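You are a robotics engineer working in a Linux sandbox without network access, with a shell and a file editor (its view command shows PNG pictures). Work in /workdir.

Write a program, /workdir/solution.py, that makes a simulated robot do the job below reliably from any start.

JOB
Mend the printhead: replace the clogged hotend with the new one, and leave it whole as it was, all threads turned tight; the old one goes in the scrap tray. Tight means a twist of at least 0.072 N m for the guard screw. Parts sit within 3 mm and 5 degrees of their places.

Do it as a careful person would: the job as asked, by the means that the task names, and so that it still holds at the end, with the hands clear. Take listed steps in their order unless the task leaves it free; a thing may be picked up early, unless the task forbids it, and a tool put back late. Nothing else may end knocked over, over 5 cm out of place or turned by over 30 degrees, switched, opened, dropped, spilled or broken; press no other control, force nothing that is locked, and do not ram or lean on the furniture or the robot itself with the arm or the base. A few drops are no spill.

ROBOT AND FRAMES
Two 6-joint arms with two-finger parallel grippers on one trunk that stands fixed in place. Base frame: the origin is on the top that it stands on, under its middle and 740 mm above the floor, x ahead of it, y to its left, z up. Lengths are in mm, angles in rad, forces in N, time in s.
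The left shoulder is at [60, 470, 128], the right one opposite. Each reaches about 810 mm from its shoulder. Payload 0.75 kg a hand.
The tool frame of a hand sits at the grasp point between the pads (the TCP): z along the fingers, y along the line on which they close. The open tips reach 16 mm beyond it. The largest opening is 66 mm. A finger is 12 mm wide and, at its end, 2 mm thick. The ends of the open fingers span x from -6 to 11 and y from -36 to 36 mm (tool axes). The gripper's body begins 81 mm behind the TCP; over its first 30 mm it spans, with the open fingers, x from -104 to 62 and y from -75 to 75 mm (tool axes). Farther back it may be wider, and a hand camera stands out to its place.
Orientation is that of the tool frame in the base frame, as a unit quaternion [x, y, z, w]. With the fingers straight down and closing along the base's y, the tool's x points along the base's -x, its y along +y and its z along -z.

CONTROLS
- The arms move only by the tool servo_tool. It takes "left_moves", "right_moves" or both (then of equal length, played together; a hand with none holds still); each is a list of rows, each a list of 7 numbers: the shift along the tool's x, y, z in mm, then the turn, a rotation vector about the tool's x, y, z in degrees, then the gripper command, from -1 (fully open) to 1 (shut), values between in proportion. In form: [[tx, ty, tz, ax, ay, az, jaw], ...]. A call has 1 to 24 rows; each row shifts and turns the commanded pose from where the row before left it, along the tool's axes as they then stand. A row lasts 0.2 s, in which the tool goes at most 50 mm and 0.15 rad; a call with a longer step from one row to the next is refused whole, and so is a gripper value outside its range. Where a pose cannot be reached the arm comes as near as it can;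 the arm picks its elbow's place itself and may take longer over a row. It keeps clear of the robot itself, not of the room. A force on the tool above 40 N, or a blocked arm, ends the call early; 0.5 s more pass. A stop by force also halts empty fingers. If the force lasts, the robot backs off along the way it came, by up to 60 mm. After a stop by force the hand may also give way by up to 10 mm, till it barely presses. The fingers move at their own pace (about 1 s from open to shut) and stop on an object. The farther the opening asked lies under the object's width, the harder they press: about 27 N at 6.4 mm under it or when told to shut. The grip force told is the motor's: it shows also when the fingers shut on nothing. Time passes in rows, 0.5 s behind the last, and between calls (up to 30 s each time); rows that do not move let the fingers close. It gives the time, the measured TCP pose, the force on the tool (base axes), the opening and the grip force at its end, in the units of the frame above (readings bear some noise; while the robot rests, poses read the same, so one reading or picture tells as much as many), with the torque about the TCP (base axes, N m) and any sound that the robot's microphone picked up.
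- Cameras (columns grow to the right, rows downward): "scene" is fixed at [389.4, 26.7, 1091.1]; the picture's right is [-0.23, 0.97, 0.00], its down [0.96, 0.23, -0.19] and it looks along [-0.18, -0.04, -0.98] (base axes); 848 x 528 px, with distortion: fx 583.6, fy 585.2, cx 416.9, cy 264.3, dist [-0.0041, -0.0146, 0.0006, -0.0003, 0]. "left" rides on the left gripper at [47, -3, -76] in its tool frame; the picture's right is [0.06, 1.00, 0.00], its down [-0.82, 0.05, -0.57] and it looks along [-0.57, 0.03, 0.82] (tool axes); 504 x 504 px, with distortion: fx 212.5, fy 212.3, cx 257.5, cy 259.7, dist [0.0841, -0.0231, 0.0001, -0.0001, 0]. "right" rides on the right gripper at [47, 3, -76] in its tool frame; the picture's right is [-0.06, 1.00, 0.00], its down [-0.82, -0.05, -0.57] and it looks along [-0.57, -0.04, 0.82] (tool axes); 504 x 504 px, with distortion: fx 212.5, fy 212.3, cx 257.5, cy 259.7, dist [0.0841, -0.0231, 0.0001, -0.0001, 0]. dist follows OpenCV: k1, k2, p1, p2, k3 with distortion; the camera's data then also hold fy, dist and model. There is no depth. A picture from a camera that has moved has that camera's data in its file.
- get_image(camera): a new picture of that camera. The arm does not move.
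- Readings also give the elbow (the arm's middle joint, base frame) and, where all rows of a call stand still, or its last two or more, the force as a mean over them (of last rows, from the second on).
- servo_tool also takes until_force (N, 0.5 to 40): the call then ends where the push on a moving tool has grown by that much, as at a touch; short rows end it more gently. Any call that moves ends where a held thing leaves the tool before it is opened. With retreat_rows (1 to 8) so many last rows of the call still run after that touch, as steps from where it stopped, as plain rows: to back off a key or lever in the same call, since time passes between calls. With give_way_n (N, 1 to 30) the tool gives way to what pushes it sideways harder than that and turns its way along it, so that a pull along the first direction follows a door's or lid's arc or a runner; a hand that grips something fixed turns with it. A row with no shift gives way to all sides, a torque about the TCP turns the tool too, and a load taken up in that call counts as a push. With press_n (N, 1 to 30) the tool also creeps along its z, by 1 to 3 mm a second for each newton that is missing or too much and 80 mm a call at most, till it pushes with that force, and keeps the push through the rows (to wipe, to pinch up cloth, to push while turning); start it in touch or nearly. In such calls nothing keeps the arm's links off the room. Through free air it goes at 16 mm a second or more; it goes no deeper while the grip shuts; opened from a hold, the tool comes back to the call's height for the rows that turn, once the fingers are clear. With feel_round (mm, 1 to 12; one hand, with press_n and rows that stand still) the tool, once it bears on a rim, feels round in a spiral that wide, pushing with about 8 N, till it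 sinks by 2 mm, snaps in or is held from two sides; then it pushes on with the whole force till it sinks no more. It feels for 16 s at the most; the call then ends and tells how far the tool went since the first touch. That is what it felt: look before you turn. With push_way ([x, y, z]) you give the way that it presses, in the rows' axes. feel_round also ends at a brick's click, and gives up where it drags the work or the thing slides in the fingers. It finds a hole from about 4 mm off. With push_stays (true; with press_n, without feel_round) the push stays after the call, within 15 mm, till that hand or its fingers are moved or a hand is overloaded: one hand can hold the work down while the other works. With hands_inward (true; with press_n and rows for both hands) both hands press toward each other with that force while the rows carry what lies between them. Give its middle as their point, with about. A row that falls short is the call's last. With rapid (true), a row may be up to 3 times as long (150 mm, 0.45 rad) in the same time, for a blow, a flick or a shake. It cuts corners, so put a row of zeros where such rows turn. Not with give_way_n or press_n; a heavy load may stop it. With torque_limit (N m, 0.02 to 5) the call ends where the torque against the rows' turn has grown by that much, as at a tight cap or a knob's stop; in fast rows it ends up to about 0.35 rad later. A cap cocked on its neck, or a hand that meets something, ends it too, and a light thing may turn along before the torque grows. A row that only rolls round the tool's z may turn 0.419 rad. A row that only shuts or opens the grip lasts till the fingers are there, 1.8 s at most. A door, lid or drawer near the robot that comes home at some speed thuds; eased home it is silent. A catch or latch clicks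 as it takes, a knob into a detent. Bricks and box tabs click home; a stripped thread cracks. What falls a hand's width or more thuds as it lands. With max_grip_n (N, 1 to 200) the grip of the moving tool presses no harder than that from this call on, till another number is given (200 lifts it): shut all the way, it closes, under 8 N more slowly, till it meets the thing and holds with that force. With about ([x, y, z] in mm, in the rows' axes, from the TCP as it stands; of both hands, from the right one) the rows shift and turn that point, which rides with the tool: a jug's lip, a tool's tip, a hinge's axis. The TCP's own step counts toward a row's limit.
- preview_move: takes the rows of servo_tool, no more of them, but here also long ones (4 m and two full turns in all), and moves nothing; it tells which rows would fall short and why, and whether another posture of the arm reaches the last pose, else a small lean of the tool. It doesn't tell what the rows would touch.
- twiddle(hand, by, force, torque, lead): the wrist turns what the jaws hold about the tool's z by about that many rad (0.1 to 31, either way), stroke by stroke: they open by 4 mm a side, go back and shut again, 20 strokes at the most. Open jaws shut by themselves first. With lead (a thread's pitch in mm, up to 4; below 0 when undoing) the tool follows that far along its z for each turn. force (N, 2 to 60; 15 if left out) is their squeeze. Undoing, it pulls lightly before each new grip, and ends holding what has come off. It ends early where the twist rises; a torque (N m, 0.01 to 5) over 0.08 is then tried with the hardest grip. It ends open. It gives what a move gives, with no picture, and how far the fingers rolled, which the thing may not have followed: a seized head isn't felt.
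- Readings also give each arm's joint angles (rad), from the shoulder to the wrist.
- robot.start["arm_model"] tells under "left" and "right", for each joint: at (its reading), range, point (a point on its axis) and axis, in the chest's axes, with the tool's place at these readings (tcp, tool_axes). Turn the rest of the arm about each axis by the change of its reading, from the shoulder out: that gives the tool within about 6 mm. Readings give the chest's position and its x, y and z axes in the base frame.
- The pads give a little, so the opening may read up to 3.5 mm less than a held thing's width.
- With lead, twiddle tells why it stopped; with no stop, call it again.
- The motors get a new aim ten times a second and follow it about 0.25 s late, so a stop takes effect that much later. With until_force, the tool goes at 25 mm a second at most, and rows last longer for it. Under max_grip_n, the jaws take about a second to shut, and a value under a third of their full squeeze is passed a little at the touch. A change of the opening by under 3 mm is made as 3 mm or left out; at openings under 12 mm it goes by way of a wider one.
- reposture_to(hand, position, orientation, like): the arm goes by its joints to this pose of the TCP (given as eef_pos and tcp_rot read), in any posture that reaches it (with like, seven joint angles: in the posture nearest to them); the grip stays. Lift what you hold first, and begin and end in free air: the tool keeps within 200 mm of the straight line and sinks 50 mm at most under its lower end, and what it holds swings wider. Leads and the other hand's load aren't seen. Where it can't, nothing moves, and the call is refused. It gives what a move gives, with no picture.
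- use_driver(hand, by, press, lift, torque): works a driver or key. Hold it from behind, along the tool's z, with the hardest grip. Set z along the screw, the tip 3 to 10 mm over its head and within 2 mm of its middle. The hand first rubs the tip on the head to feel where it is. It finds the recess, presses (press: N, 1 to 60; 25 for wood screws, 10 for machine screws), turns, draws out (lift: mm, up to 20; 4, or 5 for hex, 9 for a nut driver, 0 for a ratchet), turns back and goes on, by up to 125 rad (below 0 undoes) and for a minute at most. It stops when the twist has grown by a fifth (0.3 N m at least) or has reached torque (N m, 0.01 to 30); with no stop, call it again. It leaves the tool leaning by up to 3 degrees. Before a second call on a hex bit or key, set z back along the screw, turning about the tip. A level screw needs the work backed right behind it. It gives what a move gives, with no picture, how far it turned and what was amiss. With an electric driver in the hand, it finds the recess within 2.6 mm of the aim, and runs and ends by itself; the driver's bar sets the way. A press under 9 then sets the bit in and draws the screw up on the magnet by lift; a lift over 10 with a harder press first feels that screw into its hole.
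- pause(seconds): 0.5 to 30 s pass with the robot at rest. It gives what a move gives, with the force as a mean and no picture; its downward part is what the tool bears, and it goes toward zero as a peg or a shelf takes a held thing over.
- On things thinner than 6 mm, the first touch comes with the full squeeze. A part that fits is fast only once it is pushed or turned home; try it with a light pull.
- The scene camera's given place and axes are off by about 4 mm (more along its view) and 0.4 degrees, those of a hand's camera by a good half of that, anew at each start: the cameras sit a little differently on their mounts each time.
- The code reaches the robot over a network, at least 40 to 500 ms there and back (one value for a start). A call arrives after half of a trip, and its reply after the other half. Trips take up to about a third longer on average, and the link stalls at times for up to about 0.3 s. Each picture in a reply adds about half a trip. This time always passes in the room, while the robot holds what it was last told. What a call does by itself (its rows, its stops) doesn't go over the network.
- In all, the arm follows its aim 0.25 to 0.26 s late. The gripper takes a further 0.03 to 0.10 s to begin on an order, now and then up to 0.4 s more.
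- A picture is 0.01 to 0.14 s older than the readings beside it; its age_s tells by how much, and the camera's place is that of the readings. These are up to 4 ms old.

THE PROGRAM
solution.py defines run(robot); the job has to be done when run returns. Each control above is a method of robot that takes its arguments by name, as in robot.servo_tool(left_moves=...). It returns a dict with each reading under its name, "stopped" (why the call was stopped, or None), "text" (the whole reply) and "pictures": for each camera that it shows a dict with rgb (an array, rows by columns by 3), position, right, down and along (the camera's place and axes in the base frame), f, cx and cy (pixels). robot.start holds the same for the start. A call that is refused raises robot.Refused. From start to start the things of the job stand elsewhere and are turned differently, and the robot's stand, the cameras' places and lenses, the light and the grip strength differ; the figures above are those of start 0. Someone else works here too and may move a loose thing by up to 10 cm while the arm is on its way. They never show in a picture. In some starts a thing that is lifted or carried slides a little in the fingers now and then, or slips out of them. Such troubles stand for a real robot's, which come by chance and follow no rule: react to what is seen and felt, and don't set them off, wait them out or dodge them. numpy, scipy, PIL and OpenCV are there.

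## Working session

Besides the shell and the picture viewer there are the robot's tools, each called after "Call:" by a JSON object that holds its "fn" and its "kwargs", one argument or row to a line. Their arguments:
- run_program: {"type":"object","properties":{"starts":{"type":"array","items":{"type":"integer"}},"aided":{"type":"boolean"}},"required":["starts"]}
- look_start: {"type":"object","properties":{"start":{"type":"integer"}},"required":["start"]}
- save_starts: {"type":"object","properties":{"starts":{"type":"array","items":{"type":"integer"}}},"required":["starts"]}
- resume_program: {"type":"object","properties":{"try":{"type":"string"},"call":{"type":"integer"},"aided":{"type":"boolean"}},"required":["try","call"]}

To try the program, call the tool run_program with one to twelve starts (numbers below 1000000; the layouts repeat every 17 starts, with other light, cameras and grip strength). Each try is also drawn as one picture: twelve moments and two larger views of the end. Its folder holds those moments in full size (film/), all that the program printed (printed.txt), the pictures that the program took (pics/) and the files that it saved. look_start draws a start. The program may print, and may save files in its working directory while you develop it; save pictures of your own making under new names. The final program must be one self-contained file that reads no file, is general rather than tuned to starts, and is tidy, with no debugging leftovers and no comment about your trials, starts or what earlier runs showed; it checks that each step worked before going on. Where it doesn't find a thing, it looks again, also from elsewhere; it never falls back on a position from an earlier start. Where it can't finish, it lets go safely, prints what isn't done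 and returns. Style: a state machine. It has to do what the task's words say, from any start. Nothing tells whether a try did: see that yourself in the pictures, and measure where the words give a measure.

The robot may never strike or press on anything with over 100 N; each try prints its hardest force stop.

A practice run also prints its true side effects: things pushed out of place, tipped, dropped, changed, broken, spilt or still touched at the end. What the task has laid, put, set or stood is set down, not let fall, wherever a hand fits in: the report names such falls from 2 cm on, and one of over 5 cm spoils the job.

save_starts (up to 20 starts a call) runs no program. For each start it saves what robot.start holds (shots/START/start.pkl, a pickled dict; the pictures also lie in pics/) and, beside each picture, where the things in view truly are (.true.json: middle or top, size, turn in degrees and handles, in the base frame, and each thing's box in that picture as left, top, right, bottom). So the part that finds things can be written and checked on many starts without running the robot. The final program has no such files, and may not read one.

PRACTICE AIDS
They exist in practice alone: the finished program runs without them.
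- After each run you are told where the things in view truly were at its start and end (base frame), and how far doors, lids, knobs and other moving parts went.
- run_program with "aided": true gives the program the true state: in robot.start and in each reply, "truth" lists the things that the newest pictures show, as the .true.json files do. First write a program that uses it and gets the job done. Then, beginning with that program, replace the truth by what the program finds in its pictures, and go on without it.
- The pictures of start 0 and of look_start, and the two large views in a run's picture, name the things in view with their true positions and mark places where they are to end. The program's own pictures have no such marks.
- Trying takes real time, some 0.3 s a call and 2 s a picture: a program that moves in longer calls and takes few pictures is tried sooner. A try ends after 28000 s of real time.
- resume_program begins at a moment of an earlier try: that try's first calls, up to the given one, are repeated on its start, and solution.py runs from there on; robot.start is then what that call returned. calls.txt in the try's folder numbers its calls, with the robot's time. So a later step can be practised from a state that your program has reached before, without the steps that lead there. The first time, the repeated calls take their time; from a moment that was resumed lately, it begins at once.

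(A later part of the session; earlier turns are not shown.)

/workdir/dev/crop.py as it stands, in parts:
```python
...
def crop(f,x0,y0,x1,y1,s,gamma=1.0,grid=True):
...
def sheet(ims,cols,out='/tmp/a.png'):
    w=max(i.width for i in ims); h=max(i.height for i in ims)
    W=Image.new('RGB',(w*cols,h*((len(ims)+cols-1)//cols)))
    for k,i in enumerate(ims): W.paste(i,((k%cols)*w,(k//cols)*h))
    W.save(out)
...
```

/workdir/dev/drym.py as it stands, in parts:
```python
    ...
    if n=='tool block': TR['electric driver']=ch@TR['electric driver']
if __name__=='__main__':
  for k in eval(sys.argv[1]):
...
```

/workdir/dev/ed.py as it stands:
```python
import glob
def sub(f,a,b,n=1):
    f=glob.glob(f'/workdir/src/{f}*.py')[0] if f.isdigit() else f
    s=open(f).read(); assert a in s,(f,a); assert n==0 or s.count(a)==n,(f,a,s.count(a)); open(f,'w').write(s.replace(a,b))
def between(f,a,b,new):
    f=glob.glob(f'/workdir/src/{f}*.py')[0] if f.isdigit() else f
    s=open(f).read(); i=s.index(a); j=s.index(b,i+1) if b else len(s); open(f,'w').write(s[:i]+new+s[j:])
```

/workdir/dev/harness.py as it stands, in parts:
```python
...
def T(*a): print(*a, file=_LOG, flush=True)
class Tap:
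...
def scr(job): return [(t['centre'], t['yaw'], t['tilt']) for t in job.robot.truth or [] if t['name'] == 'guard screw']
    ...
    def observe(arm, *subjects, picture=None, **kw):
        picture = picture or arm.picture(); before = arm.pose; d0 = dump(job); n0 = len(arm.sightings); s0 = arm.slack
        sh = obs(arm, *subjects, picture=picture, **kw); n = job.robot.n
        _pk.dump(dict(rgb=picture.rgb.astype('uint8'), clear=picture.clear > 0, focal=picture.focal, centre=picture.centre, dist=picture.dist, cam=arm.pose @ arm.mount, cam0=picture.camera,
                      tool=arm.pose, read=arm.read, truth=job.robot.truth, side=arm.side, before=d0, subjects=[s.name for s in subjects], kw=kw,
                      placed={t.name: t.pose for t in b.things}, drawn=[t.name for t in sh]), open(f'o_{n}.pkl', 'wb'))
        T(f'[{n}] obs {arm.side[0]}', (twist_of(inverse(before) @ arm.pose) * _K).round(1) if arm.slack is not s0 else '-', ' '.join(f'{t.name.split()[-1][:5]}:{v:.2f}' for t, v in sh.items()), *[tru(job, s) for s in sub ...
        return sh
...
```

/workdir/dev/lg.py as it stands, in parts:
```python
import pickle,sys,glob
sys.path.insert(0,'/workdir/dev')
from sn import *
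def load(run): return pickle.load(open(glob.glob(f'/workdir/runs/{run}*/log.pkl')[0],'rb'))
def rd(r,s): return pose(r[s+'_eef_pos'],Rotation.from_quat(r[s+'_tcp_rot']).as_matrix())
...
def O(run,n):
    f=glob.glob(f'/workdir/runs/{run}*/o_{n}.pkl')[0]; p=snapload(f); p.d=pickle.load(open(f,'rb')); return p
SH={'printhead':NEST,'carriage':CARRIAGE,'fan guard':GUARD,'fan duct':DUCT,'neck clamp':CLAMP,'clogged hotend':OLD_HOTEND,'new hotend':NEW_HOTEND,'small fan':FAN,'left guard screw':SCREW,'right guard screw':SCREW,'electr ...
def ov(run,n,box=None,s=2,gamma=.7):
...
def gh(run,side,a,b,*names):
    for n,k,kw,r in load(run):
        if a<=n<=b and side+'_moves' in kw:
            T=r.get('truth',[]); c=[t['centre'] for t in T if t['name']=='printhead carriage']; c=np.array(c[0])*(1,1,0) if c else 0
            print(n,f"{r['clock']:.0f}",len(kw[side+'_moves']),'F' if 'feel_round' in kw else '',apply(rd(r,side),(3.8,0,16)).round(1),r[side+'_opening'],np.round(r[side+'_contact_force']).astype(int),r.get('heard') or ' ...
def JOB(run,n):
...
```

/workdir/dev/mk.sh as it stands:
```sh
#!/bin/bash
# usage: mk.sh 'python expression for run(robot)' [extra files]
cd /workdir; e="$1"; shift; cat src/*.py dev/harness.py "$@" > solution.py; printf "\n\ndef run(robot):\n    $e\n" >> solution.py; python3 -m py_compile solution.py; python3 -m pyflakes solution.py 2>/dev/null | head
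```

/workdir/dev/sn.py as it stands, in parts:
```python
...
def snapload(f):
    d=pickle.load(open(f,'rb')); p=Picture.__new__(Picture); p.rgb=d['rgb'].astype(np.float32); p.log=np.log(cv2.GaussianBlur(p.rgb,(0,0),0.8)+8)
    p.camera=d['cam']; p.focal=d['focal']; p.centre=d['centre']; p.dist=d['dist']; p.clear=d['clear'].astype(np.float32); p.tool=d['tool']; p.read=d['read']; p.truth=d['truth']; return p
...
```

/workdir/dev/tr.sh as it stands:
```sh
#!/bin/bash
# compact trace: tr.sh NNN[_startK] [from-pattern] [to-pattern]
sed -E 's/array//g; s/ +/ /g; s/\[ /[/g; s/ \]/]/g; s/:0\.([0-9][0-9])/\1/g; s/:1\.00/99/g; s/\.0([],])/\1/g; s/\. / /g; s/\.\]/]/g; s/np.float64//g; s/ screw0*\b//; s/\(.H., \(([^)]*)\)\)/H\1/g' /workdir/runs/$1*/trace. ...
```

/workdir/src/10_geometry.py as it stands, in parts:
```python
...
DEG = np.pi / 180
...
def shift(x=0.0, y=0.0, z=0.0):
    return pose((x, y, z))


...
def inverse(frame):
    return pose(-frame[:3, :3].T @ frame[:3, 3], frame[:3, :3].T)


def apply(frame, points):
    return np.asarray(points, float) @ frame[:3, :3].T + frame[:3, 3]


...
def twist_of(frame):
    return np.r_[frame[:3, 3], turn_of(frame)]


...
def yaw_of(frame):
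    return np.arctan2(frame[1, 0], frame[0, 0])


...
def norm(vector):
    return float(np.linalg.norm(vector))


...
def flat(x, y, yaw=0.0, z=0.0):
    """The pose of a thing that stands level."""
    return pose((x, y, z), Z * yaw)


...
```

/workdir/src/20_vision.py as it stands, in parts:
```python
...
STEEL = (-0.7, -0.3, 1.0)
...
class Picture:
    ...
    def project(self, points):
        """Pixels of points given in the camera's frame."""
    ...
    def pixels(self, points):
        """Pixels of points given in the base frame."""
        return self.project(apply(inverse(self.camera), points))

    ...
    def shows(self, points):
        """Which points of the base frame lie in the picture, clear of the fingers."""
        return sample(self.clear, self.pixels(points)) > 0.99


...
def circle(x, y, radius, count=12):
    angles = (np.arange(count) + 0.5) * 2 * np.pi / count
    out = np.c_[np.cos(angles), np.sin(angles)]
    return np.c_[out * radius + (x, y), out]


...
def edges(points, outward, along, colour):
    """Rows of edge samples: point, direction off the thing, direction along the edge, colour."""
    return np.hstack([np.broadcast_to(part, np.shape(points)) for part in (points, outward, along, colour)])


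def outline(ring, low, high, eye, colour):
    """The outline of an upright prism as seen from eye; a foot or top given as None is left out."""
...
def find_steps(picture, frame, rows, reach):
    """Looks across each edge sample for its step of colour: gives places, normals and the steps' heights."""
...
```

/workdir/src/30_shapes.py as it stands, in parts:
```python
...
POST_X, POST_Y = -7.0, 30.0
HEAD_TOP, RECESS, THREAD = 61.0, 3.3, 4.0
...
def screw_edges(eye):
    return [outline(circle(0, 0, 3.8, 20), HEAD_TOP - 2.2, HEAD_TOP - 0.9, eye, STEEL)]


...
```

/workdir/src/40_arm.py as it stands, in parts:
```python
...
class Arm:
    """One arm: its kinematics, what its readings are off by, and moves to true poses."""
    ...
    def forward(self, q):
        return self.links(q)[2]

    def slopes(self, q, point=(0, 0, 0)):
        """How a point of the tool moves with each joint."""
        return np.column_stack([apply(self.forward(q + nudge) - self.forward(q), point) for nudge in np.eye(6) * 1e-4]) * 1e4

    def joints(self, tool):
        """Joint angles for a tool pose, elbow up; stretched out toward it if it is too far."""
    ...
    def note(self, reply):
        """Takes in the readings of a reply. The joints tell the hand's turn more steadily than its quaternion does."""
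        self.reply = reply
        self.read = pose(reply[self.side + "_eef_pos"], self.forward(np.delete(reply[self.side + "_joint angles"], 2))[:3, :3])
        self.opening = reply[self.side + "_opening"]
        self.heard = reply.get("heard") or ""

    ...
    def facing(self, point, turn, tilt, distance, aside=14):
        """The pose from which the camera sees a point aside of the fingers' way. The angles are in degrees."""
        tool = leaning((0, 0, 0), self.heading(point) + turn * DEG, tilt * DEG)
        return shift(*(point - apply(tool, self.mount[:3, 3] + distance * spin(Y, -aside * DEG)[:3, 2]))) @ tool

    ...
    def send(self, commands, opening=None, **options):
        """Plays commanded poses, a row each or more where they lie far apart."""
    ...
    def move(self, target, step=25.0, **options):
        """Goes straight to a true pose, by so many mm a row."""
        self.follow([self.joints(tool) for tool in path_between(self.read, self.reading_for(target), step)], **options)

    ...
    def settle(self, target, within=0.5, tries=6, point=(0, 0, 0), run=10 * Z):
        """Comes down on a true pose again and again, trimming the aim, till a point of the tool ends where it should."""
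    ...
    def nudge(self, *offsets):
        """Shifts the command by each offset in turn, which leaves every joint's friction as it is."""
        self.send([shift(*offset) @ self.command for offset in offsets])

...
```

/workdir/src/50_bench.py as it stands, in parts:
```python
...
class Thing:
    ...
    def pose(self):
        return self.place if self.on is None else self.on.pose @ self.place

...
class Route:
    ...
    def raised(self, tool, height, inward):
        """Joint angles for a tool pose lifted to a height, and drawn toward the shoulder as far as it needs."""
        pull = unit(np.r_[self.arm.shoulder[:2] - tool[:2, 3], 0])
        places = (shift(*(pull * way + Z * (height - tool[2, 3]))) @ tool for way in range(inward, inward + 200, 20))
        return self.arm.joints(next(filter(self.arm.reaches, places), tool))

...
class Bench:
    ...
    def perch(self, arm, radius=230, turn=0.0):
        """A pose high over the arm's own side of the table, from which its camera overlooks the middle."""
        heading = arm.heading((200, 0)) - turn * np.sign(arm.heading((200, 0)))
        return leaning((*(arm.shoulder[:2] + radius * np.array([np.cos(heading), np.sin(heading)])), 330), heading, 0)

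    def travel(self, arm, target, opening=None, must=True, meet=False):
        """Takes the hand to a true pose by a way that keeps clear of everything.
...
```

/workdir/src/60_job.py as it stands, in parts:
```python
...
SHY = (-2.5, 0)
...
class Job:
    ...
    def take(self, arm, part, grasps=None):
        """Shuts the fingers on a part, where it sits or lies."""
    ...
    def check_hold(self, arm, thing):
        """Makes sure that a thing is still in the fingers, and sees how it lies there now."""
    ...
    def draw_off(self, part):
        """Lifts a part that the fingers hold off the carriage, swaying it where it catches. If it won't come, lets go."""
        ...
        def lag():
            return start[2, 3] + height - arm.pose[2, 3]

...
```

```bash
cd /workdir && cat > dev/e40.py <<'E'
def body(j):
    b, near, far, g = j.bench, j.near, j.far, j.guard
    j.take(near, g); j.draw_off(g)
    b.travel(near, flat(150, 90, 0, 230) @ inverse(g.place), meet=True)
    P = apply(g.pose, (-20, 0, 52))
    b.travel(far, far.facing(P, 30, 75, 220, 15), meet=True)
    for v in (far.facing(P, 30, 100, 190, 15), far.facing(P, 30, 112, 165, 15)):
        far.move(v); b.observe(far, g)
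    far.move(far.facing(P, 30, 100, 190, 15)); far.move(far.facing(P, 30, 75, 220, 15))
    b.travel(far, b.perch(far), meet=True)
    def aim(height, offset=SHY): return j.carriage.pose @ shift(*offset, height) @ inverse(g.place)
    b.travel(near, aim(g.lift + 6)); j.check_hold(near, g); near.move(aim(13), 10)
    rng = np.random.default_rng(1)
    def where(): return (apply(inverse(j.carriage.pose) @ g.pose, (POST_X, 0, 50)) - (POST_X, 0, 50)).round(1), round(yaw_of(inverse(j.carriage.pose) @ g.pose) / DEG, 1)
    for k in range(30):
        j.check_hold(near, g)
        off = rng.normal(size=2) * 0.5 * (k % 2)
        near.settle(aim(8.5, off), 0.5, 8, apply(g.place, (POST_X, 0, 50)), j.carriage.pose[:3, :3] @ (*SHY, 10) if k < 15 else 8 * Z)
        a = where(); n0 = j.robot.n
        near.nudge(-2 * Z, -(j.raised(g) - 4.6) * Z)
        c = where(); b.observe(near, g)
        T('RES', k, j.robot.n, *a, '|', *c, '|', *where(), [(s[0][2], s[2]) for s in scr(j)])
        near.move(aim(12, (0, 0)), 3)
E
dev/mk.sh "harness(robot, body, resume=('067_start11',176))" dev/e40.py
```

```text
(no output)
```

Call:
{"fn": "resume_program", "kwargs": {
  "try": "067_start11",
  "call": 176,
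  "aided": true
}}

```text
start 11: the program ran to its end; ended at 646 s after 328 calls; force stops 0; side effects: ph guard is still touched; picture: runs/070_start11/film.png
truly, at the start (base frame, mm): new hotend middle [158.0, -55.0, 11.0], turned 68.0 degrees; neck clamp middle [131.0, 70.0, 35.0], turned -90.0 degrees; fan duct middle [112.0, 70.0, 29.0], turned -90.0 degrees; small fan middle [109.0, 70.0, 49.0], turned -90.0 degrees; fan guard middle [112.0, 70.0, 53.0], turned -90.0 degrees; guard screw middle [131.0, 100.0, 54.0], turned -90.0 degrees; guard screw middle [131.0, 40.0, 54.0], turned -90.0 degrees; clogged hotend middle [106.0, 70.0, 23.0], turned -90.0 degrees; scrap tray top [81.0, -241.0, 4.0], turned -46.0 degrees; leaflet middle [439.0, 102.0, 133.0], turned -83.0 degrees; cross screwdriver middle [248.0, -239.0, 101.0], turned -101.0 degrees; electric cross screwdriver middle [233.0, -321.0, 159.0], turned -101.0 degrees; tool block middle [240.0, -280.0, 35.0], turned -101.0 degrees; printhead carriage middle [138.0, 70.0, 30.0], turned -90.0 degrees; scrap tray middle [81.0, -241.0, 13.0], turned -46.0 degrees; screw block middle [-2.0, 240.0, 7.0], turned -90.0 degrees
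truly, at the end (base frame, mm): new hotend middle [158.0, -55.0, 11.0], turned 68.0 degrees; neck clamp middle [132.0, 71.0, 35.0], turned -90.0 degrees; fan duct middle [112.0, 71.0, 29.0], turned -90.0 degrees; small fan middle [109.0, 71.0, 49.0], turned -90.0 degrees; fan guard middle [113.0, 71.0, 65.0], turned -90.0 degrees; guard screw middle [137.0, 87.0, 75.0], turned 43.0 degrees; guard screw middle [133.0, 40.0, 65.0], turned 0.0 degrees; clogged hotend middle [106.0, 70.0, 23.0], turned -89.0 degrees; scrap tray top [81.0, -241.0, 4.0], turned -46.0 degrees; printhead carriage middle [138.0, 70.0, 30.0], turned -90.0 degrees; electric cross screwdriver middle [233.0, -324.0, 159.0], turned -116.0 degrees; screw block middle [-2.0, 240.0, 7.0], turned -90.0 degrees; cross screwdriver middle [248.0, -239.0, 101.0], turned -101.0 degrees; way bar (green end pushed in: it drives in; red: o middle [237.0, -325.0, 108.0], slid to -5.0 (shut -5.0, open 5.0); electric cross screwdriver shaft middle [232.0, -322.0, 55.0], turned to 11316.1 degrees (shut 0.0, open 360.0); scrap tray middle [81.0, -241.0, 13.0], turned -46.0 degrees
truly, parts that move: way bar (green end pushed in: it drives in; red: o slides from -5 (shut) to 5 (open) mm: -5 at the start, -5 to -5 on the way, -5 at the end; electric cross screwdriver shaft turns from 0 (shut) to 360 (open) degrees: 11316.1 at the start, 11316.1 to 11316.1 on the way, 11316.1 at the end
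t 646.3 calls 504
```

```bash
cd /workdir && dev/tr.sh 070 | grep "RES" | cut -c1-150; python3 - <<'E'
import sys,re; sys.path.insert(0,'dev')
from lg import *
ims=[]
for f in sorted(glob.glob('runs/070*/o_*.pkl')):
    p=O('070',int(re.findall(r'o_(\d+)',f)[0]))
    if p.d['side']=='right':
        c=p.pixels(apply(p.d['placed']['fan guard'],np.array([[-26,0,52.]])))[0].astype(int); r=60
        ims.append(crop(p.rgb.astype('uint8'),c[0]-r,c[1]-r,c[0]+r,c[1]+r,5))
print(len(ims)); sheet(ims,2)
E
```

```text
RES 0 214 [-0.1 0.4 8.3] 0.0 | [0.1 0.6 4.1] -0.1 | [0.1 -0.2 4] -0.2 [(58, 0), (58, 0)]
RES 1 226 [-0.4 -1.7 8.5] -0.0 | [-0.2 -2.4 4.5] -0.1 | [-0 -3.4 4.5] -0.2 [(61, 0), (61, 4)]
RES 2 236 [-0.1 0.3 8] 0.0 | [0.1 0.9 3.8] -0.0 | [0.6 -0.1 3.9] -0.1 [(58, 0), (58, 0)]
RES 3 248 [0.3 -0.2 8.2] 0.1 | [0.3 1.2 4.2] -0.0 | [0.3 -0.2 4.9] -0.1 [(58, 0), (60, 2)]
RES 4 257 [0.3 0.1 9] 0.0 | [0.5 0.3 3.5] -0.0 | [1 -0.8 3.8] 0.0 [(58, 0), (58, 0)]
RES 5 267 [-0.2 0.2 8.6] 0.4 | [-0.2 1 3.4] 0.3 | [0.1 -0.7 3.8] 0.2 [(58, 0), (58, 0)]
RES 6 275 [-0.2 0.3 8.8] 0.1 | [-0.4 0.8 4] 0.1 | [-0.1 -0.9 5.5] 0.1 [(58, 0), (59, 0)]
RES 7 287 [-0.7 1.3 8.6] 0.1 | [-0.4 1.9 3.7] 0.1 | [-0.3 0.8 4.1] 0.0 [(58, 0), (58, 0)]
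RES 8 295 [-0.2 -0.3 9.2] 0.1 | [-0.4 0.8 3.6] 0.1 | [-0.1 -0.1 3.8] 0.0 [(58, 0), (58, 0)]
RES 9 302 [-0.2 -0.5 8.1] -0.0 | [-0 -0.5 5.4] -0.0 | [-0.2 -1.3 5.5] -0.1 [(60, 1), (60, 10)]
RES 10 314 [-0.4 1.3 7.8] -0.0 | [-0.6 1.2 5.1] -0.1 | [-0.1 0 5.3] -0.2 [(69, 179), (60, 1)]
RES 11 326 [0.2 -0.4 8.9] 0.2 | [0.8 0.2 3.7] 0.1 | [1.1 -0.7 3.8] 0.2 [(68, 180), (58, 0)]
RES 12 337 [-0.2 -0.2 8.2] -0.0 | [-0.2 0.3 4.1] -0.1 | [0.1 -0.5 4.4] -0.1 [(69, 180), (58, 0)]
RES 13 347 [-0.1 0.2 9] 0.0 | [0.4 -0.3 5.4] -0.0 | [0.3 -1.2 5.4] -0.0 [(70, 179), (61, 14)]
RES 14 359 [-0.8 -0 7.9] -0.2 | [-0.3 -0.1 3.9] -0.3 | [-0.3 -0.8 4.2] -0.3 [(69, 179), (58, 0)]
RES 15 366 [1 -0.7 8.3] 0.2 | [1.1 -0.2 4] 0.2 | [1.1 -1.8 4.2] 0.3 [(68, 179), (61, 3)]
RES 16 372 [-0.1 -0.3 8.4] -0.1 | [-0.2 0.7 4.8] -0.2 | [-0.2 0 4.7] -0.3 [(68, 179), (58, 0)]
RES 17 384 [0.1 0.1 7.6] 0.2 | [0.2 0.7 3.7] 0.1 | [0.3 -0.1 3.9] 0.1 [(68, 179), (58, 0)]
RES 18 390 [-0 -0 9] 0.1 | [0.1 -0.1 3.8] 0.0 | [0.5 -1 3.9] 0.1 [(68, 180), (58, 0)]
RES 19 402 [-0.1 -0.3 7.8] 0.2 | [0.3 0.6 3.5] 0.2 | [0.4 -0.1 3.6] 0.2 [(68, 179), (58, 0)]
RES 20 408 [0.1 -0.1 9.1] 0.3 | [0.2 0.1 3.6] 0.2 | [-0.1 -0.7 3.9] -0.0 [(68, 180), (58, 0)]
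RES 21 420 [0.5 -1 8.4] -0.1 | [0.3 -1 3.9] -0.1 | [0.5 -2.2 4] -0.0 [(68, 180), (61, 0)]
RES 22 429 [0.1 0.3 8] 0.3 | [0.5 1.6 4.3] 0.4 | [0.5 0.8 4.2] 0.2 [(69, 179), (58, 0)]
RES 23 441 [-0.5 0.5 7.9] 0.0 | [-0.2 -0 4.6] 0.1 | [-0.3 -0.5 5.1] -0.2 [(69, 180), (59, 0)]
RES 24 450 [0.3 -0.3 9] -0.1 | [-0 1.1 3.4] -0.2 | [0.2 0 3.7] -0.2 [(68, 180), (58, 0)]
RES 25 462 [-0.4 -0.6 9.5] 0.1 | [0.3 -0.3 3.9] 0.1 | [0.8 -1.5 4.3] 0.0 [(69, 179), (60, 7)]
RES 26 473 [-0 0.2 8.1] 0.3 | [0.4 0.6 4] 0.0 | [0.6 -0.5 4.1] 0.1 [(68, 180), (58, 0)]
RES 27 480 [0.7 -0.4 8.7] 0.1 | [1 -1.1 4.3] 0.0 | [1 -2.3 4.5] 0.1 [(69, 179), (61, 0)]
RES 28 491 [0.3 -0.1 8.2] 0.1 | [0.1 0.1 3.9] -0.0 | [0.6 -0.9 4.1] -0.1 [(68, 180), (58, 0)]
RES 29 503 [-1.7 0.3 9] -0.4 | [-1.7 -0.4 4.6] -0.3 | [-1.3 -1.6 5.1] -0.3 [(69, 179), (61, 0)]
2
```

View /tmp/a.png

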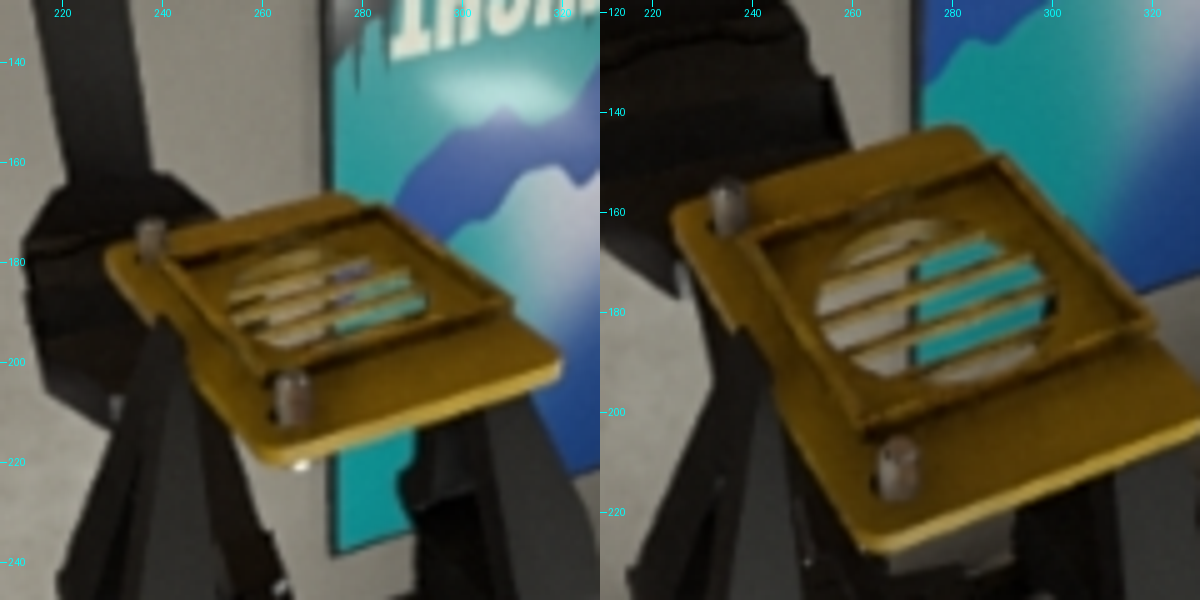

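```bash
cd /workdir && python3 - <<'E'
import sys; sys.path.insert(0,'dev')
from lg import *
gh('070','left',296,314,'guard')
E
```

```text
296 403 3  [110.7  67.6  66. ] 51.0 [ 1  1 -6]   -26 -2 68 y-90 t2| -8 29 67 y-93 t2| -7 -33 69 y-21 t2| 
298 405 4  [112.7  68.6  62.6] 51.0 [ 0 -2  4]   -24 -1 64 y-90 t0| -6 30 64 y-93 t0| -4 -32 65 y-21 t0| 
299 406 4  [110.2  67.6  61.8] 51.0 [-1 -2  3]   -26 -2 63 y-90 t0| -8 29 64 y-93 t0| -7 -33 64 y-21 t0| 
300 408 4  [110.   67.9  60.3] 51.0 [-1 -1  4]   -27 -2 62 y-90 t0| -8 29 62 y-93 t0| -7 -32 62 y-21 t0| 
301 409 2  [110.2  67.9  57.6] 51.0 [ 0 -3  3]   -27 -1 59 y-90 t0| -7 30 60 y-72 t1| -7 -31 60 y-21 t9| 
303 410 3  [112.1  66.7  67.5] 51.0 [-1  3 -6]   -24 -3 69 y-90 t0| -5 28 69 y-72 t0| -5 -32 70 y-26 t0| 
305 412 4  [113.2  67.8  62.1] 51.0 [-1 -2  4]   -24 -2 64 y-90 t0| -4 29 64 y-72 t0| -4 -31 64 y-26 t0| 
306 414 4  [110.7  68.9  61.1] 51.0 [ 0 -3  3]   -26 0 63 y-90 t0| -6 31 63 y-72 t0| -6 -29 63 y-27 t0| 
307 415 4  [110.5  67.4  62.1] 51.0 [ 0 -3  3]   -26 -2 64 y-90 t0| -6 29 64 y-72 t0| -6 -31 64 y-26 t0| 
308 417 4  [111.2  68.7  61.3] 51.0 [-1 -2  4]   -26 -1 63 y-90 t0| -6 30 63 y-72 t0| -6 -30 63 y-26 t0| 
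309 418 4  [110.6  67.4  60. ] 51.0 [ 0 -2  3]   -26 -2 62 y-90 t0| -6 29 62 y-72 t0| -6 -31 62 y-26 t0| 
310 420 4  [111.4  67.6  62.1] 51.0 [ 0 -3  3]   -25 -2 64 y-90 t0| -5 29 64 y-72 t0| -6 -31 64 y-26 t0| 
311 421 4  [111.3  67.5  60. ] 51.0 [-1 -2  3]   -26 -2 62 y-90 t0| -6 29 62 y-72 t0| -6 -31 62 y-27 t0| 
312 422 4  [110.1  69.5  60. ] 51.0 [ 0 -2  5]   -27 0 62 y-90 t0| -7 31 62 y-72 t0| -7 -29 62 y-27 t0| 
313 423 2  [109.9  69.5  57.3] 51.0 [-1 -3  4]   -27 0 59 y-91 t1| -3 15 69 y21 t179| -8 -30 60 y41 t1| 
```

```bash
cd /workdir
python3 - <<'E'
import sys,re; sys.path.insert(0,'dev')
from lg import *
ims=[]
for n in (214,236,226,248,302,347):
    p=O('070',n)
    for side in (1,-1):
        pt=apply(p.d['placed']['carriage'],np.array([[-7,30*side,65.]])); c=p.pixels(pt)[0]; r=24 if side>0 else 16; s=240//(2*r)+0
        s=5 if side>0 else 7.5
        im=cv2.warpAffine(p.rgb,np.array([[s,0,120-s*c[0]],[0,s,120-s*c[1]]]),(240,240),flags=cv2.INTER_CUBIC); im=(255*(np.clip(im,0,255)/255)**.7).astype('uint8').copy()
        for z,rad in ((65,3.8),(61,4.2)):
            ring=circle(-7,30*side,rad,16); px=p.pixels(apply(p.d['placed']['carriage'],np.c_[ring[:,:2],np.full(16,z)]))
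            for q in (px-c)*s+120: cv2.circle(im,tuple(q.round().astype(int)),1,(255,0,0) if z==65 else (0,255,255),-1)
        ims.append(im)
cv2.imwrite('/tmp/a.png',np.vstack([np.hstack(ims[0::2]),np.hstack(ims[1::2])])[...,::-1])
E
```

```text
(no output)
```

View /tmp/a.png

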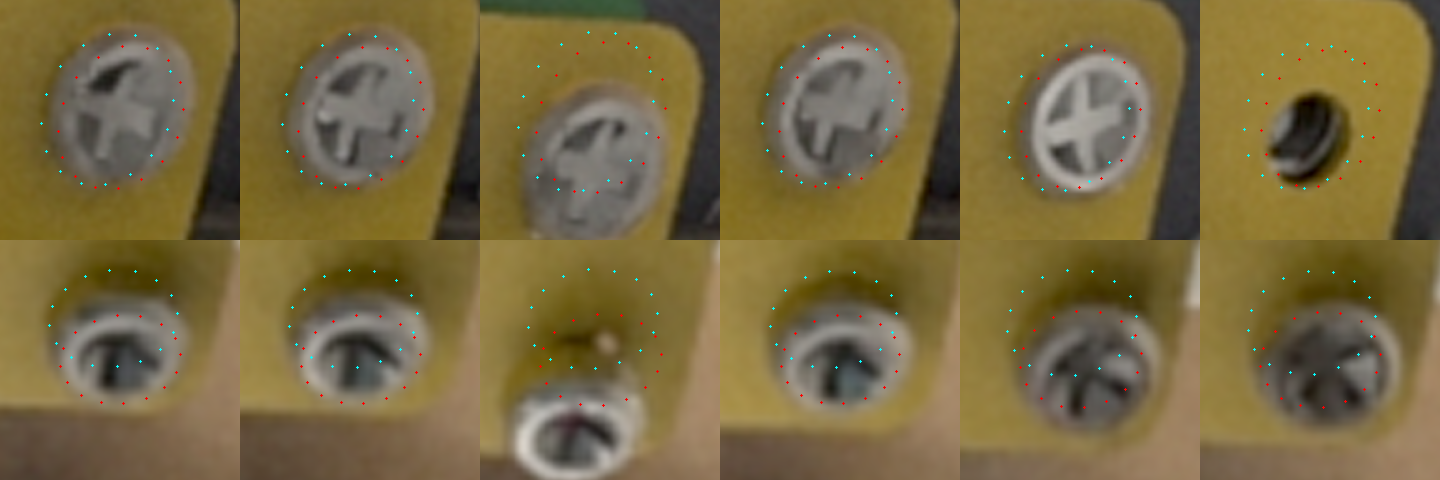

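```bash
cd /workdir && cat > dev/scal.py <<'E'
import sys,re; sys.path.insert(0,'/workdir/dev')
from lg import *
def cases(pat='06[5-9]*','',):
    pass
E
cat > dev/scal.py <<'E'
import sys,re,os; sys.path.insert(0,'/workdir/dev')
from lg import *
def cases():
    for f in sorted(glob.glob('/workdir/runs/06[5-7]*/o_*.pkl')+glob.glob('/workdir/runs/070*/o_*.pkl')):
        d=pickle.load(open(f,'rb')); T=d['truth'] or []
        S=[t for t in T if t['name']=='guard screw']; C=[t for t in T if t['name']=='printhead carriage']
        if not C or 'carriage' not in d['drawn']: continue
        F=d['placed']['carriage']; p=None
        for side in (1,-1):
            seat=F@shift(POST_X,side*POST_Y)
            s=[t for t in S if norm(np.array(t['centre'][:2])-C[0]['centre'][:2]-(seat-F)[:2,3])<1.6 and t['tilt']==0 and t['centre'][2] in (54,58)]
            if not s: continue
            h=s[0]['centre'][2]-54; top=apply(seat,(0,0,61+h)); eye=d['cam'][:3,3]
            drv=d['placed'].get('electric driver')
            if norm(eye-top)>200 or (drv is not None and norm(drv[:3,3]-top)<40) or norm(d['placed']['fan guard'][:3,3]-F[:3,3])>6: continue
            p=p or snapload(f)
            if p.shows(top[None]+np.array([[5,0,0],[-5,0,0],[0,5,0],[0,-5,0]])).all(): yield f,p,seat,h
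if __name__=='__main__':
  rows=[]
  for f,p,seat,h in cases():
    fr=inverse(p.camera)@seat@shift(0,0,h); eye=inverse(fr)[:3,3]; ang=np.arctan2(norm(eye[:2]),eye[2]-61); head=np.arctan2(eye[1],eye[0])
    a=head+np.arange(12)*np.pi/6; out=np.c_[np.cos(a),np.sin(a),0*a]
    R=edges(out*4.2+(0,0,60.2),out,np.cross(out,Z),STEEL); spot,normal,height=find_steps(p,fr,R,2.5)
    px=p.project(apply(fr,R[:,:3])); per=((p.project(apply(fr,R[:,:3]+out*.1))-px)*normal).sum(1)*10
    rows.append(np.r_[ang/DEG,norm(eye-(0,0,61)),h,np.where(height>.12,((spot-px)*normal).sum(1)/per,np.nan)])
  rows=np.array(rows); print(len(rows))
  for lo,hi in ((0,20),(20,35),(35,45),(45,52),(52,70)):
    for h in (0,4):
      r=rows[(rows[:,0]>lo)&(rows[:,0]<=hi)&(rows[:,2]==h)]
      if len(r): print(lo,hi,h,len(r),r[:,1].mean().round(),np.nanmedian(r[:,3:],0).round(1),'sd',np.nanstd(r[:,3::3],0).round(1),'nan',np.isnan(r[:,3::3]).mean(0).round(1))
E
python3 dev/scal.py 2>&1 | tail -14
```

```text
347
0 20 0 14 166.0 [-0.2 -0.3 -0.3 -0.3 -0.4 -0.4 -0.3 -0.5 -0.4 -0.6 -0.3 -0.2] sd [0.4 0.3 0.2 0.2] nan [0. 0. 0. 0.]
0 20 4 93 100.0 [-0.1 -0.2 -0.3 -0.5 -0.5 -0.2 -0.   0.1  0.2  0.2  0.   0.2] sd [0.4 0.3 0.4 0.4] nan [0. 0. 0. 0.]
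20 35 0 34 173.0 [ 0.3  0.3  0.4  0.1 -0.3 -0.4 -0.7 -0.7 -0.3  0.1  0.5  0.3] sd [0.4 0.4 0.4 0.4] nan [0. 0. 0. 0.]
20 35 4 52 137.0 [ 0.  -0.4 -0.3 -0.1 -0.2 -0.7 -0.7 -0.3 -0.6  0.1  0.4  0.2] sd [0.7 0.4 0.5 0.5] nan [0. 0. 0. 0.]
35 45 0 13 124.0 [ 0.7  0.3 -0.4 -0.5 -0.1 -0.4 -0.5 -0.2 -0.   0.3  0.5  0.7] sd [0.2 0.3 0.4 0.2] nan [0. 0. 0. 0.]
35 45 4 81 114.0 [ 0.2 -0.3 -0.7 -0.5 -0.3  0.2 -0.3 -0.   0.1  0.3  0.4  0.3] sd [0.6 0.4 0.6 0.4] nan [0. 0. 0. 0.]
45 52 0 30 196.0 [ 0.7  0.8  0.7 -0.  -0.7 -0.8 -0.8 -0.7 -0.6 -0.1  0.5  0.6] sd [0.6 0.5 0.8 0.4] nan [0. 0. 0. 0.]
45 52 4 13 175.0 [ 0.9 -0.8  0.4  0.  -0.3 -0.3 -0.1 -0.1 -0.1  0.3  0.9  0.4] sd [1.7 0.4 0.5 0.3] nan [0. 0. 0. 0.]
52 70 0 6 159.0 [ 0.3  0.5  0.3  0.4 -1.1 -0.6 -1.2 -1.1 -1.  -0.5  0.5 -0.5] sd [0.7 0.3 0.2 0.4] nan [0. 0. 0. 0.]
52 70 4 11 161.0 [-1.1 -0.5 -0.3 -0.4  0.1  0.8 -0.   0.3  0.1 -0.2 -0.9 -1.1] sd [0.5 0.3 1.  0.5] nan [0.  0.  0.2 0. ]
```

```bash
cd /workdir && python3 - <<'E'
import sys; sys.path.insert(0,'dev')
from ed import *
sub('30','outline(circle(0, 0, 3.8, 20), HEAD_TOP - 2.2, HEAD_TOP - 0.9, eye, STEEL)','outline(circle(0, 0, 4.05, 20), HEAD_TOP - 1.3, HEAD_TOP - 1.3, eye, STEEL)')
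E
cat > dev/e41.py <<'E'
def body(j):
    b, near, far, g = j.bench, j.near, j.far, j.guard
    j.take(near, g); j.draw_off(g)
    def aim(height, offset=SHY): return j.carriage.pose @ shift(*offset, height) @ inverse(g.place)
    near.move(aim(19), 10)
    def where(): return np.r_[apply(inverse(j.carriage.pose) @ g.pose, (POST_X, 0, 50)) - (POST_X, 0, 50), yaw_of(inverse(j.carriage.pose) @ g.pose) / DEG]
    for k in range(56):
        near.settle(aim(15, (0, 0)), 0.5, 2, apply(g.place, (POST_X, 0, 50)), j.carriage.pose[:3, :3] @ (*SHY, 10))
        a0 = where(); b.observe(near, g); a = where(); q = near.joints(near.read); mode = k % 4; e = np.eye(6)[1]; dq = 4 / abs(near.slopes(q)[2, 1])
        if mode == 0: near.nudge(-2 * Z, -4 * Z)
        elif mode == 1: near.send([near.aim(q + e * dq * s, e) for s in (0, 0.5, 1)])
        elif mode == 2: c = near.joints(near.command); near.send([near.forward(c + e * dq * s) for s in (0.5, 1)])
        else:
            c = near.joints(near.command); mid = near.joints(near.aim(q)); c = c - (1 - e) * np.sign(c - mid) * near.lag[:, 1] * 0.7; near.send([near.forward(c + e * dq * s) for s in (0, 0.5, 1)])
        c0 = where(); q2 = near.joints(near.read); b.observe(near, g)
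        T('RES', mode, *(a - a0).round(2), *(c0 - a).round(2), *(where() - a).round(2), *((q2 - q) * 1000).round(1))
E
dev/mk.sh "harness(robot, body, resume=('067_start11',176))" dev/e41.py
```

```text
(no output)
```

Call:
{"fn": "resume_program", "kwargs": {
  "try": "067_start11",
  "call": 176,
  "aided": true
}}

```text
start 11: the program ran to its end; ended at 533 s after 289 calls; force stops 0; side effects: ph guard is still touched; picture: runs/071_start11/film.png
truly, at the start (base frame, mm): new hotend middle [158.0, -55.0, 11.0], turned 68.0 degrees; neck clamp middle [131.0, 70.0, 35.0], turned -90.0 degrees; fan duct middle [112.0, 70.0, 29.0], turned -90.0 degrees; small fan middle [109.0, 70.0, 49.0], turned -90.0 degrees; fan guard middle [112.0, 70.0, 53.0], turned -90.0 degrees; guard screw middle [131.0, 100.0, 54.0], turned -90.0 degrees; guard screw middle [131.0, 40.0, 54.0], turned -90.0 degrees; clogged hotend middle [106.0, 70.0, 23.0], turned -90.0 degrees; scrap tray top [81.0, -241.0, 4.0], turned -46.0 degrees; leaflet middle [439.0, 102.0, 133.0], turned -83.0 degrees; cross screwdriver middle [248.0, -239.0, 101.0], turned -101.0 degrees; electric cross screwdriver middle [233.0, -321.0, 159.0], turned -101.0 degrees; tool block middle [240.0, -280.0, 35.0], turned -101.0 degrees; printhead carriage middle [138.0, 70.0, 30.0], turned -90.0 degrees; scrap tray middle [81.0, -241.0, 13.0], turned -46.0 degrees; screw block middle [-2.0, 240.0, 7.0], turned -90.0 degrees
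truly, at the end (base frame, mm): new hotend middle [158.0, -55.0, 11.0], turned 68.0 degrees; neck clamp middle [131.0, 70.0, 35.0], turned -90.0 degrees; fan duct middle [112.0, 71.0, 29.0], turned -90.0 degrees; small fan middle [109.0, 71.0, 49.0], turned -90.0 degrees; fan guard middle [112.0, 68.0, 68.0], turned -90.0 degrees; guard screw middle [131.0, 97.0, 69.0], turned -108.0 degrees; guard screw middle [130.0, 37.0, 69.0], turned -7.0 degrees; clogged hotend middle [106.0, 70.0, 23.0], turned -90.0 degrees; scrap tray top [81.0, -241.0, 4.0], turned -46.0 degrees; electric cross screwdriver middle [233.0, -324.0, 159.0], turned -116.0 degrees; printhead carriage middle [138.0, 70.0, 30.0], turned -90.0 degrees; way bar (green end pushed in: it drives in; red: o middle [237.0, -325.0, 108.0], slid to -5.0 (shut -5.0, open 5.0); cross screwdriver middle [248.0, -239.0, 101.0], turned -101.0 degrees; electric cross screwdriver shaft middle [232.0, -322.0, 55.0], turned to 11316.1 degrees (shut 0.0, open 360.0); tool block middle [240.0, -280.0, 35.0], turned -101.0 degrees; screw block middle [-2.0, 240.0, 7.0], turned -90.0 degrees
truly, parts that move: way bar (green end pushed in: it drives in; red: o slides from -5 (shut) to 5 (open) mm: -5 at the start, -5 to -5 on the way, -5 at the end; electric cross screwdriver shaft turns from 0 (shut) to 360 (open) degrees: 11316.1 at the start, 11316.1 to 11316.1 on the way, 11316.1 at the end
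t 533.2 calls 465
```

```bash
cd /workdir && python3 - <<'E'
import numpy as np,glob
np.set_printoptions(suppress=True,linewidth=200,precision=2)
R=np.array([[float(x) for x in l.split()[1:]] for l in open(glob.glob('runs/071*/trace.txt')[0]) if l.startswith('RES')])
print('look-read at hover',R[1:,1:5].mean(0),R[1:,1:5].std(0))
for m in range(4):
    r=R[R[:,0]==m]; print(m,len(r),'read',r[:,5:9].mean(0),r[:,5:9].std(0),'look',r[:,9:13].mean(0),r[:,9:13].std(0),'\n   dq',r[:,13:].mean(0),r[:,13:].std(0))
E
```

```text
look-read at hover [ 0.11 -0.85  0.12 -0.06] [0.18 0.2  0.2  0.06]
0 14 read [ 0.05  0.67 -4.    0.02] [0.25 0.5  0.49 0.06] look [ 0.2  -0.17 -3.9  -0.03] [0.18 0.53 0.55 0.04] 
   dq [ -0.79   4.86   7.32   0.65 -10.06  -0.65] [0.74 1.81 2.75 0.74 1.82 1.28]
1 14 read [ 0.65  1.4  -0.65  0.01] [0.87 0.95 1.07 0.1 ] look [ 0.73  0.54 -0.41 -0.02] [0.92 0.98 1.07 0.11] 
   dq [-0.54  2.43 -0.86 -2.98  6.64  0.98] [2.25 2.14 3.2  1.09 4.63 3.88]
2 14 read [ 0.07  2.19 -4.9  -0.04] [0.35 0.39 0.68 0.17] look [ 0.18  1.26 -4.92 -0.09] [0.39 0.36 0.77 0.12] 
   dq [-1.54  8.61  5.24  1.16 -0.94 -2.52] [0.9  1.9  2.31 0.76 2.31 3.12]
3 14 read [ 0.19  1.2  -3.55  0.  ] [0.42 0.74 1.12 0.12] look [ 0.34  0.3  -3.56 -0.07] [0.46 0.81 1.17 0.1 ] 
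   dq [-0.66  7.04  2.64 -0.57 -0.99 -0.26] [0.63 3.12 1.18 2.36 3.82 2.  ]
```

```bash
cd /workdir && python3 - <<'E'
import sys,re; sys.path.insert(0,'dev')
from lg import *
for run in ('071','067_start5','067_start1'):
    log={n:r for n,k,kw,r in load(run)}; j=JOB(run,int(re.findall(r'ck_(\d+)',sorted(glob.glob(f'runs/{run}*/ck_*'),key=len)[-1])[0]))
    D={'left':[],'right':[]}
    for f in sorted(glob.glob(f'runs/{run}*/o_*.pkl')):
        n=int(re.findall(r'o_(\d+)',f)[0]); d=pickle.load(open(f,'rb')); s=d['side']; r=log.get(n-1)
        if r and s+'_eef_pos' in r:
            a=j.arms[s=='right']; a.note(r); q=rd(r,s)
            D[s].append(np.r_[twist_of(inverse(a.read)@d['read']),twist_of(inverse(a.read)@q)[3:]]*np.r_[1,1,1,[1000]*6])
    for s in D:
        if D[s]: print(run,s,len(D[s]),np.median(D[s],0),np.std(D[s],0))
    st=j.robot.start
    for s in D:
        a=Arm(j.robot,s); print('  start: quat-fk',twist_of(inverse(a.read)@rd(st,s))[3:]*1000, 'mount',a.given_mount[:3,3])
E
```

```text
071 left 117 [-0.84  0.05 -0.12 -0.97 -1.85  1.   -0.02 -0.57 -1.1 ] [0.18 0.15 0.22 0.56 1.16 0.92 0.92 1.22 1.26]
  start: quat-fk [-1.72 -1.52 -1.16] mount [ 47.75  -3.31 -75.13]
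  start: quat-fk [ 1.05 -1.07  1.02] mount [ 47.26   2.34 -75.14]
067_start5 left 151 [ 0.03 -0.66 -0.08  0.76  1.88 -0.43 -0.09 -0.82 -0.91] [0.35 0.37 0.38 1.17 1.45 1.45 1.08 1.22 1.23]
067_start5 right 48 [ 0.36  1.35 -0.42  3.02  0.06 -0.6   0.23 -1.28  0.81] [0.43 0.51 0.61 1.18 1.9  1.51 1.12 1.42 1.19]
  start: quat-fk [-1.25 -1.01  0.67] mount [ 47.71  -2.48 -75.04]
  start: quat-fk [-2.05 -0.16  2.98] mount [ 47.31   1.56 -75.37]
067_start1 left 236 [-0.69  0.08 -0.18 -0.62 -2.28  0.87  0.07 -0.78 -0.88] [ 55.09  52.17  36.49 123.28 125.54 669.57   1.     1.11   1.13]
067_start1 right 59 [ 0.93  0.23  0.1  -3.44  1.02 -0.03 -0.02 -0.63  0.38] [ 75.76  54.88  69.88  39.25 176.22  95.15   0.94   1.29   1.02]
  start: quat-fk [-1.72 -1.52 -1.16] mount [ 47.75  -3.31 -75.13]
  start: quat-fk [ 1.05 -1.07  1.02] mount [ 47.26   2.34 -75.14]
```

```bash
cd /workdir && sed -i "s#glob.glob(f'/workdir/runs/{run}\*/#sorted(glob.glob(f'/workdir/runs/{run}*/#; " dev/lg.py && git diff --stat 2>/dev/null | tail -1; grep -n "sorted(glob" dev/lg.py | cut -c1-150
```

```text
4:def load(run): return pickle.load(open(sorted(glob.glob(f'/workdir/runs/{run}*/log.pkl')[0],'rb'))
13:    f=sorted(glob.glob(f'/workdir/runs/{run}*/o_{n}.pkl')[0]; p=snapload(f); p.d=pickle.load(open(f,'rb')); return p
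17:def CK(run,n): return pickle.load(open(sorted(glob.glob(f'/workdir/runs/{run}*/ck_{n}.pkl')[0],'rb'))
```

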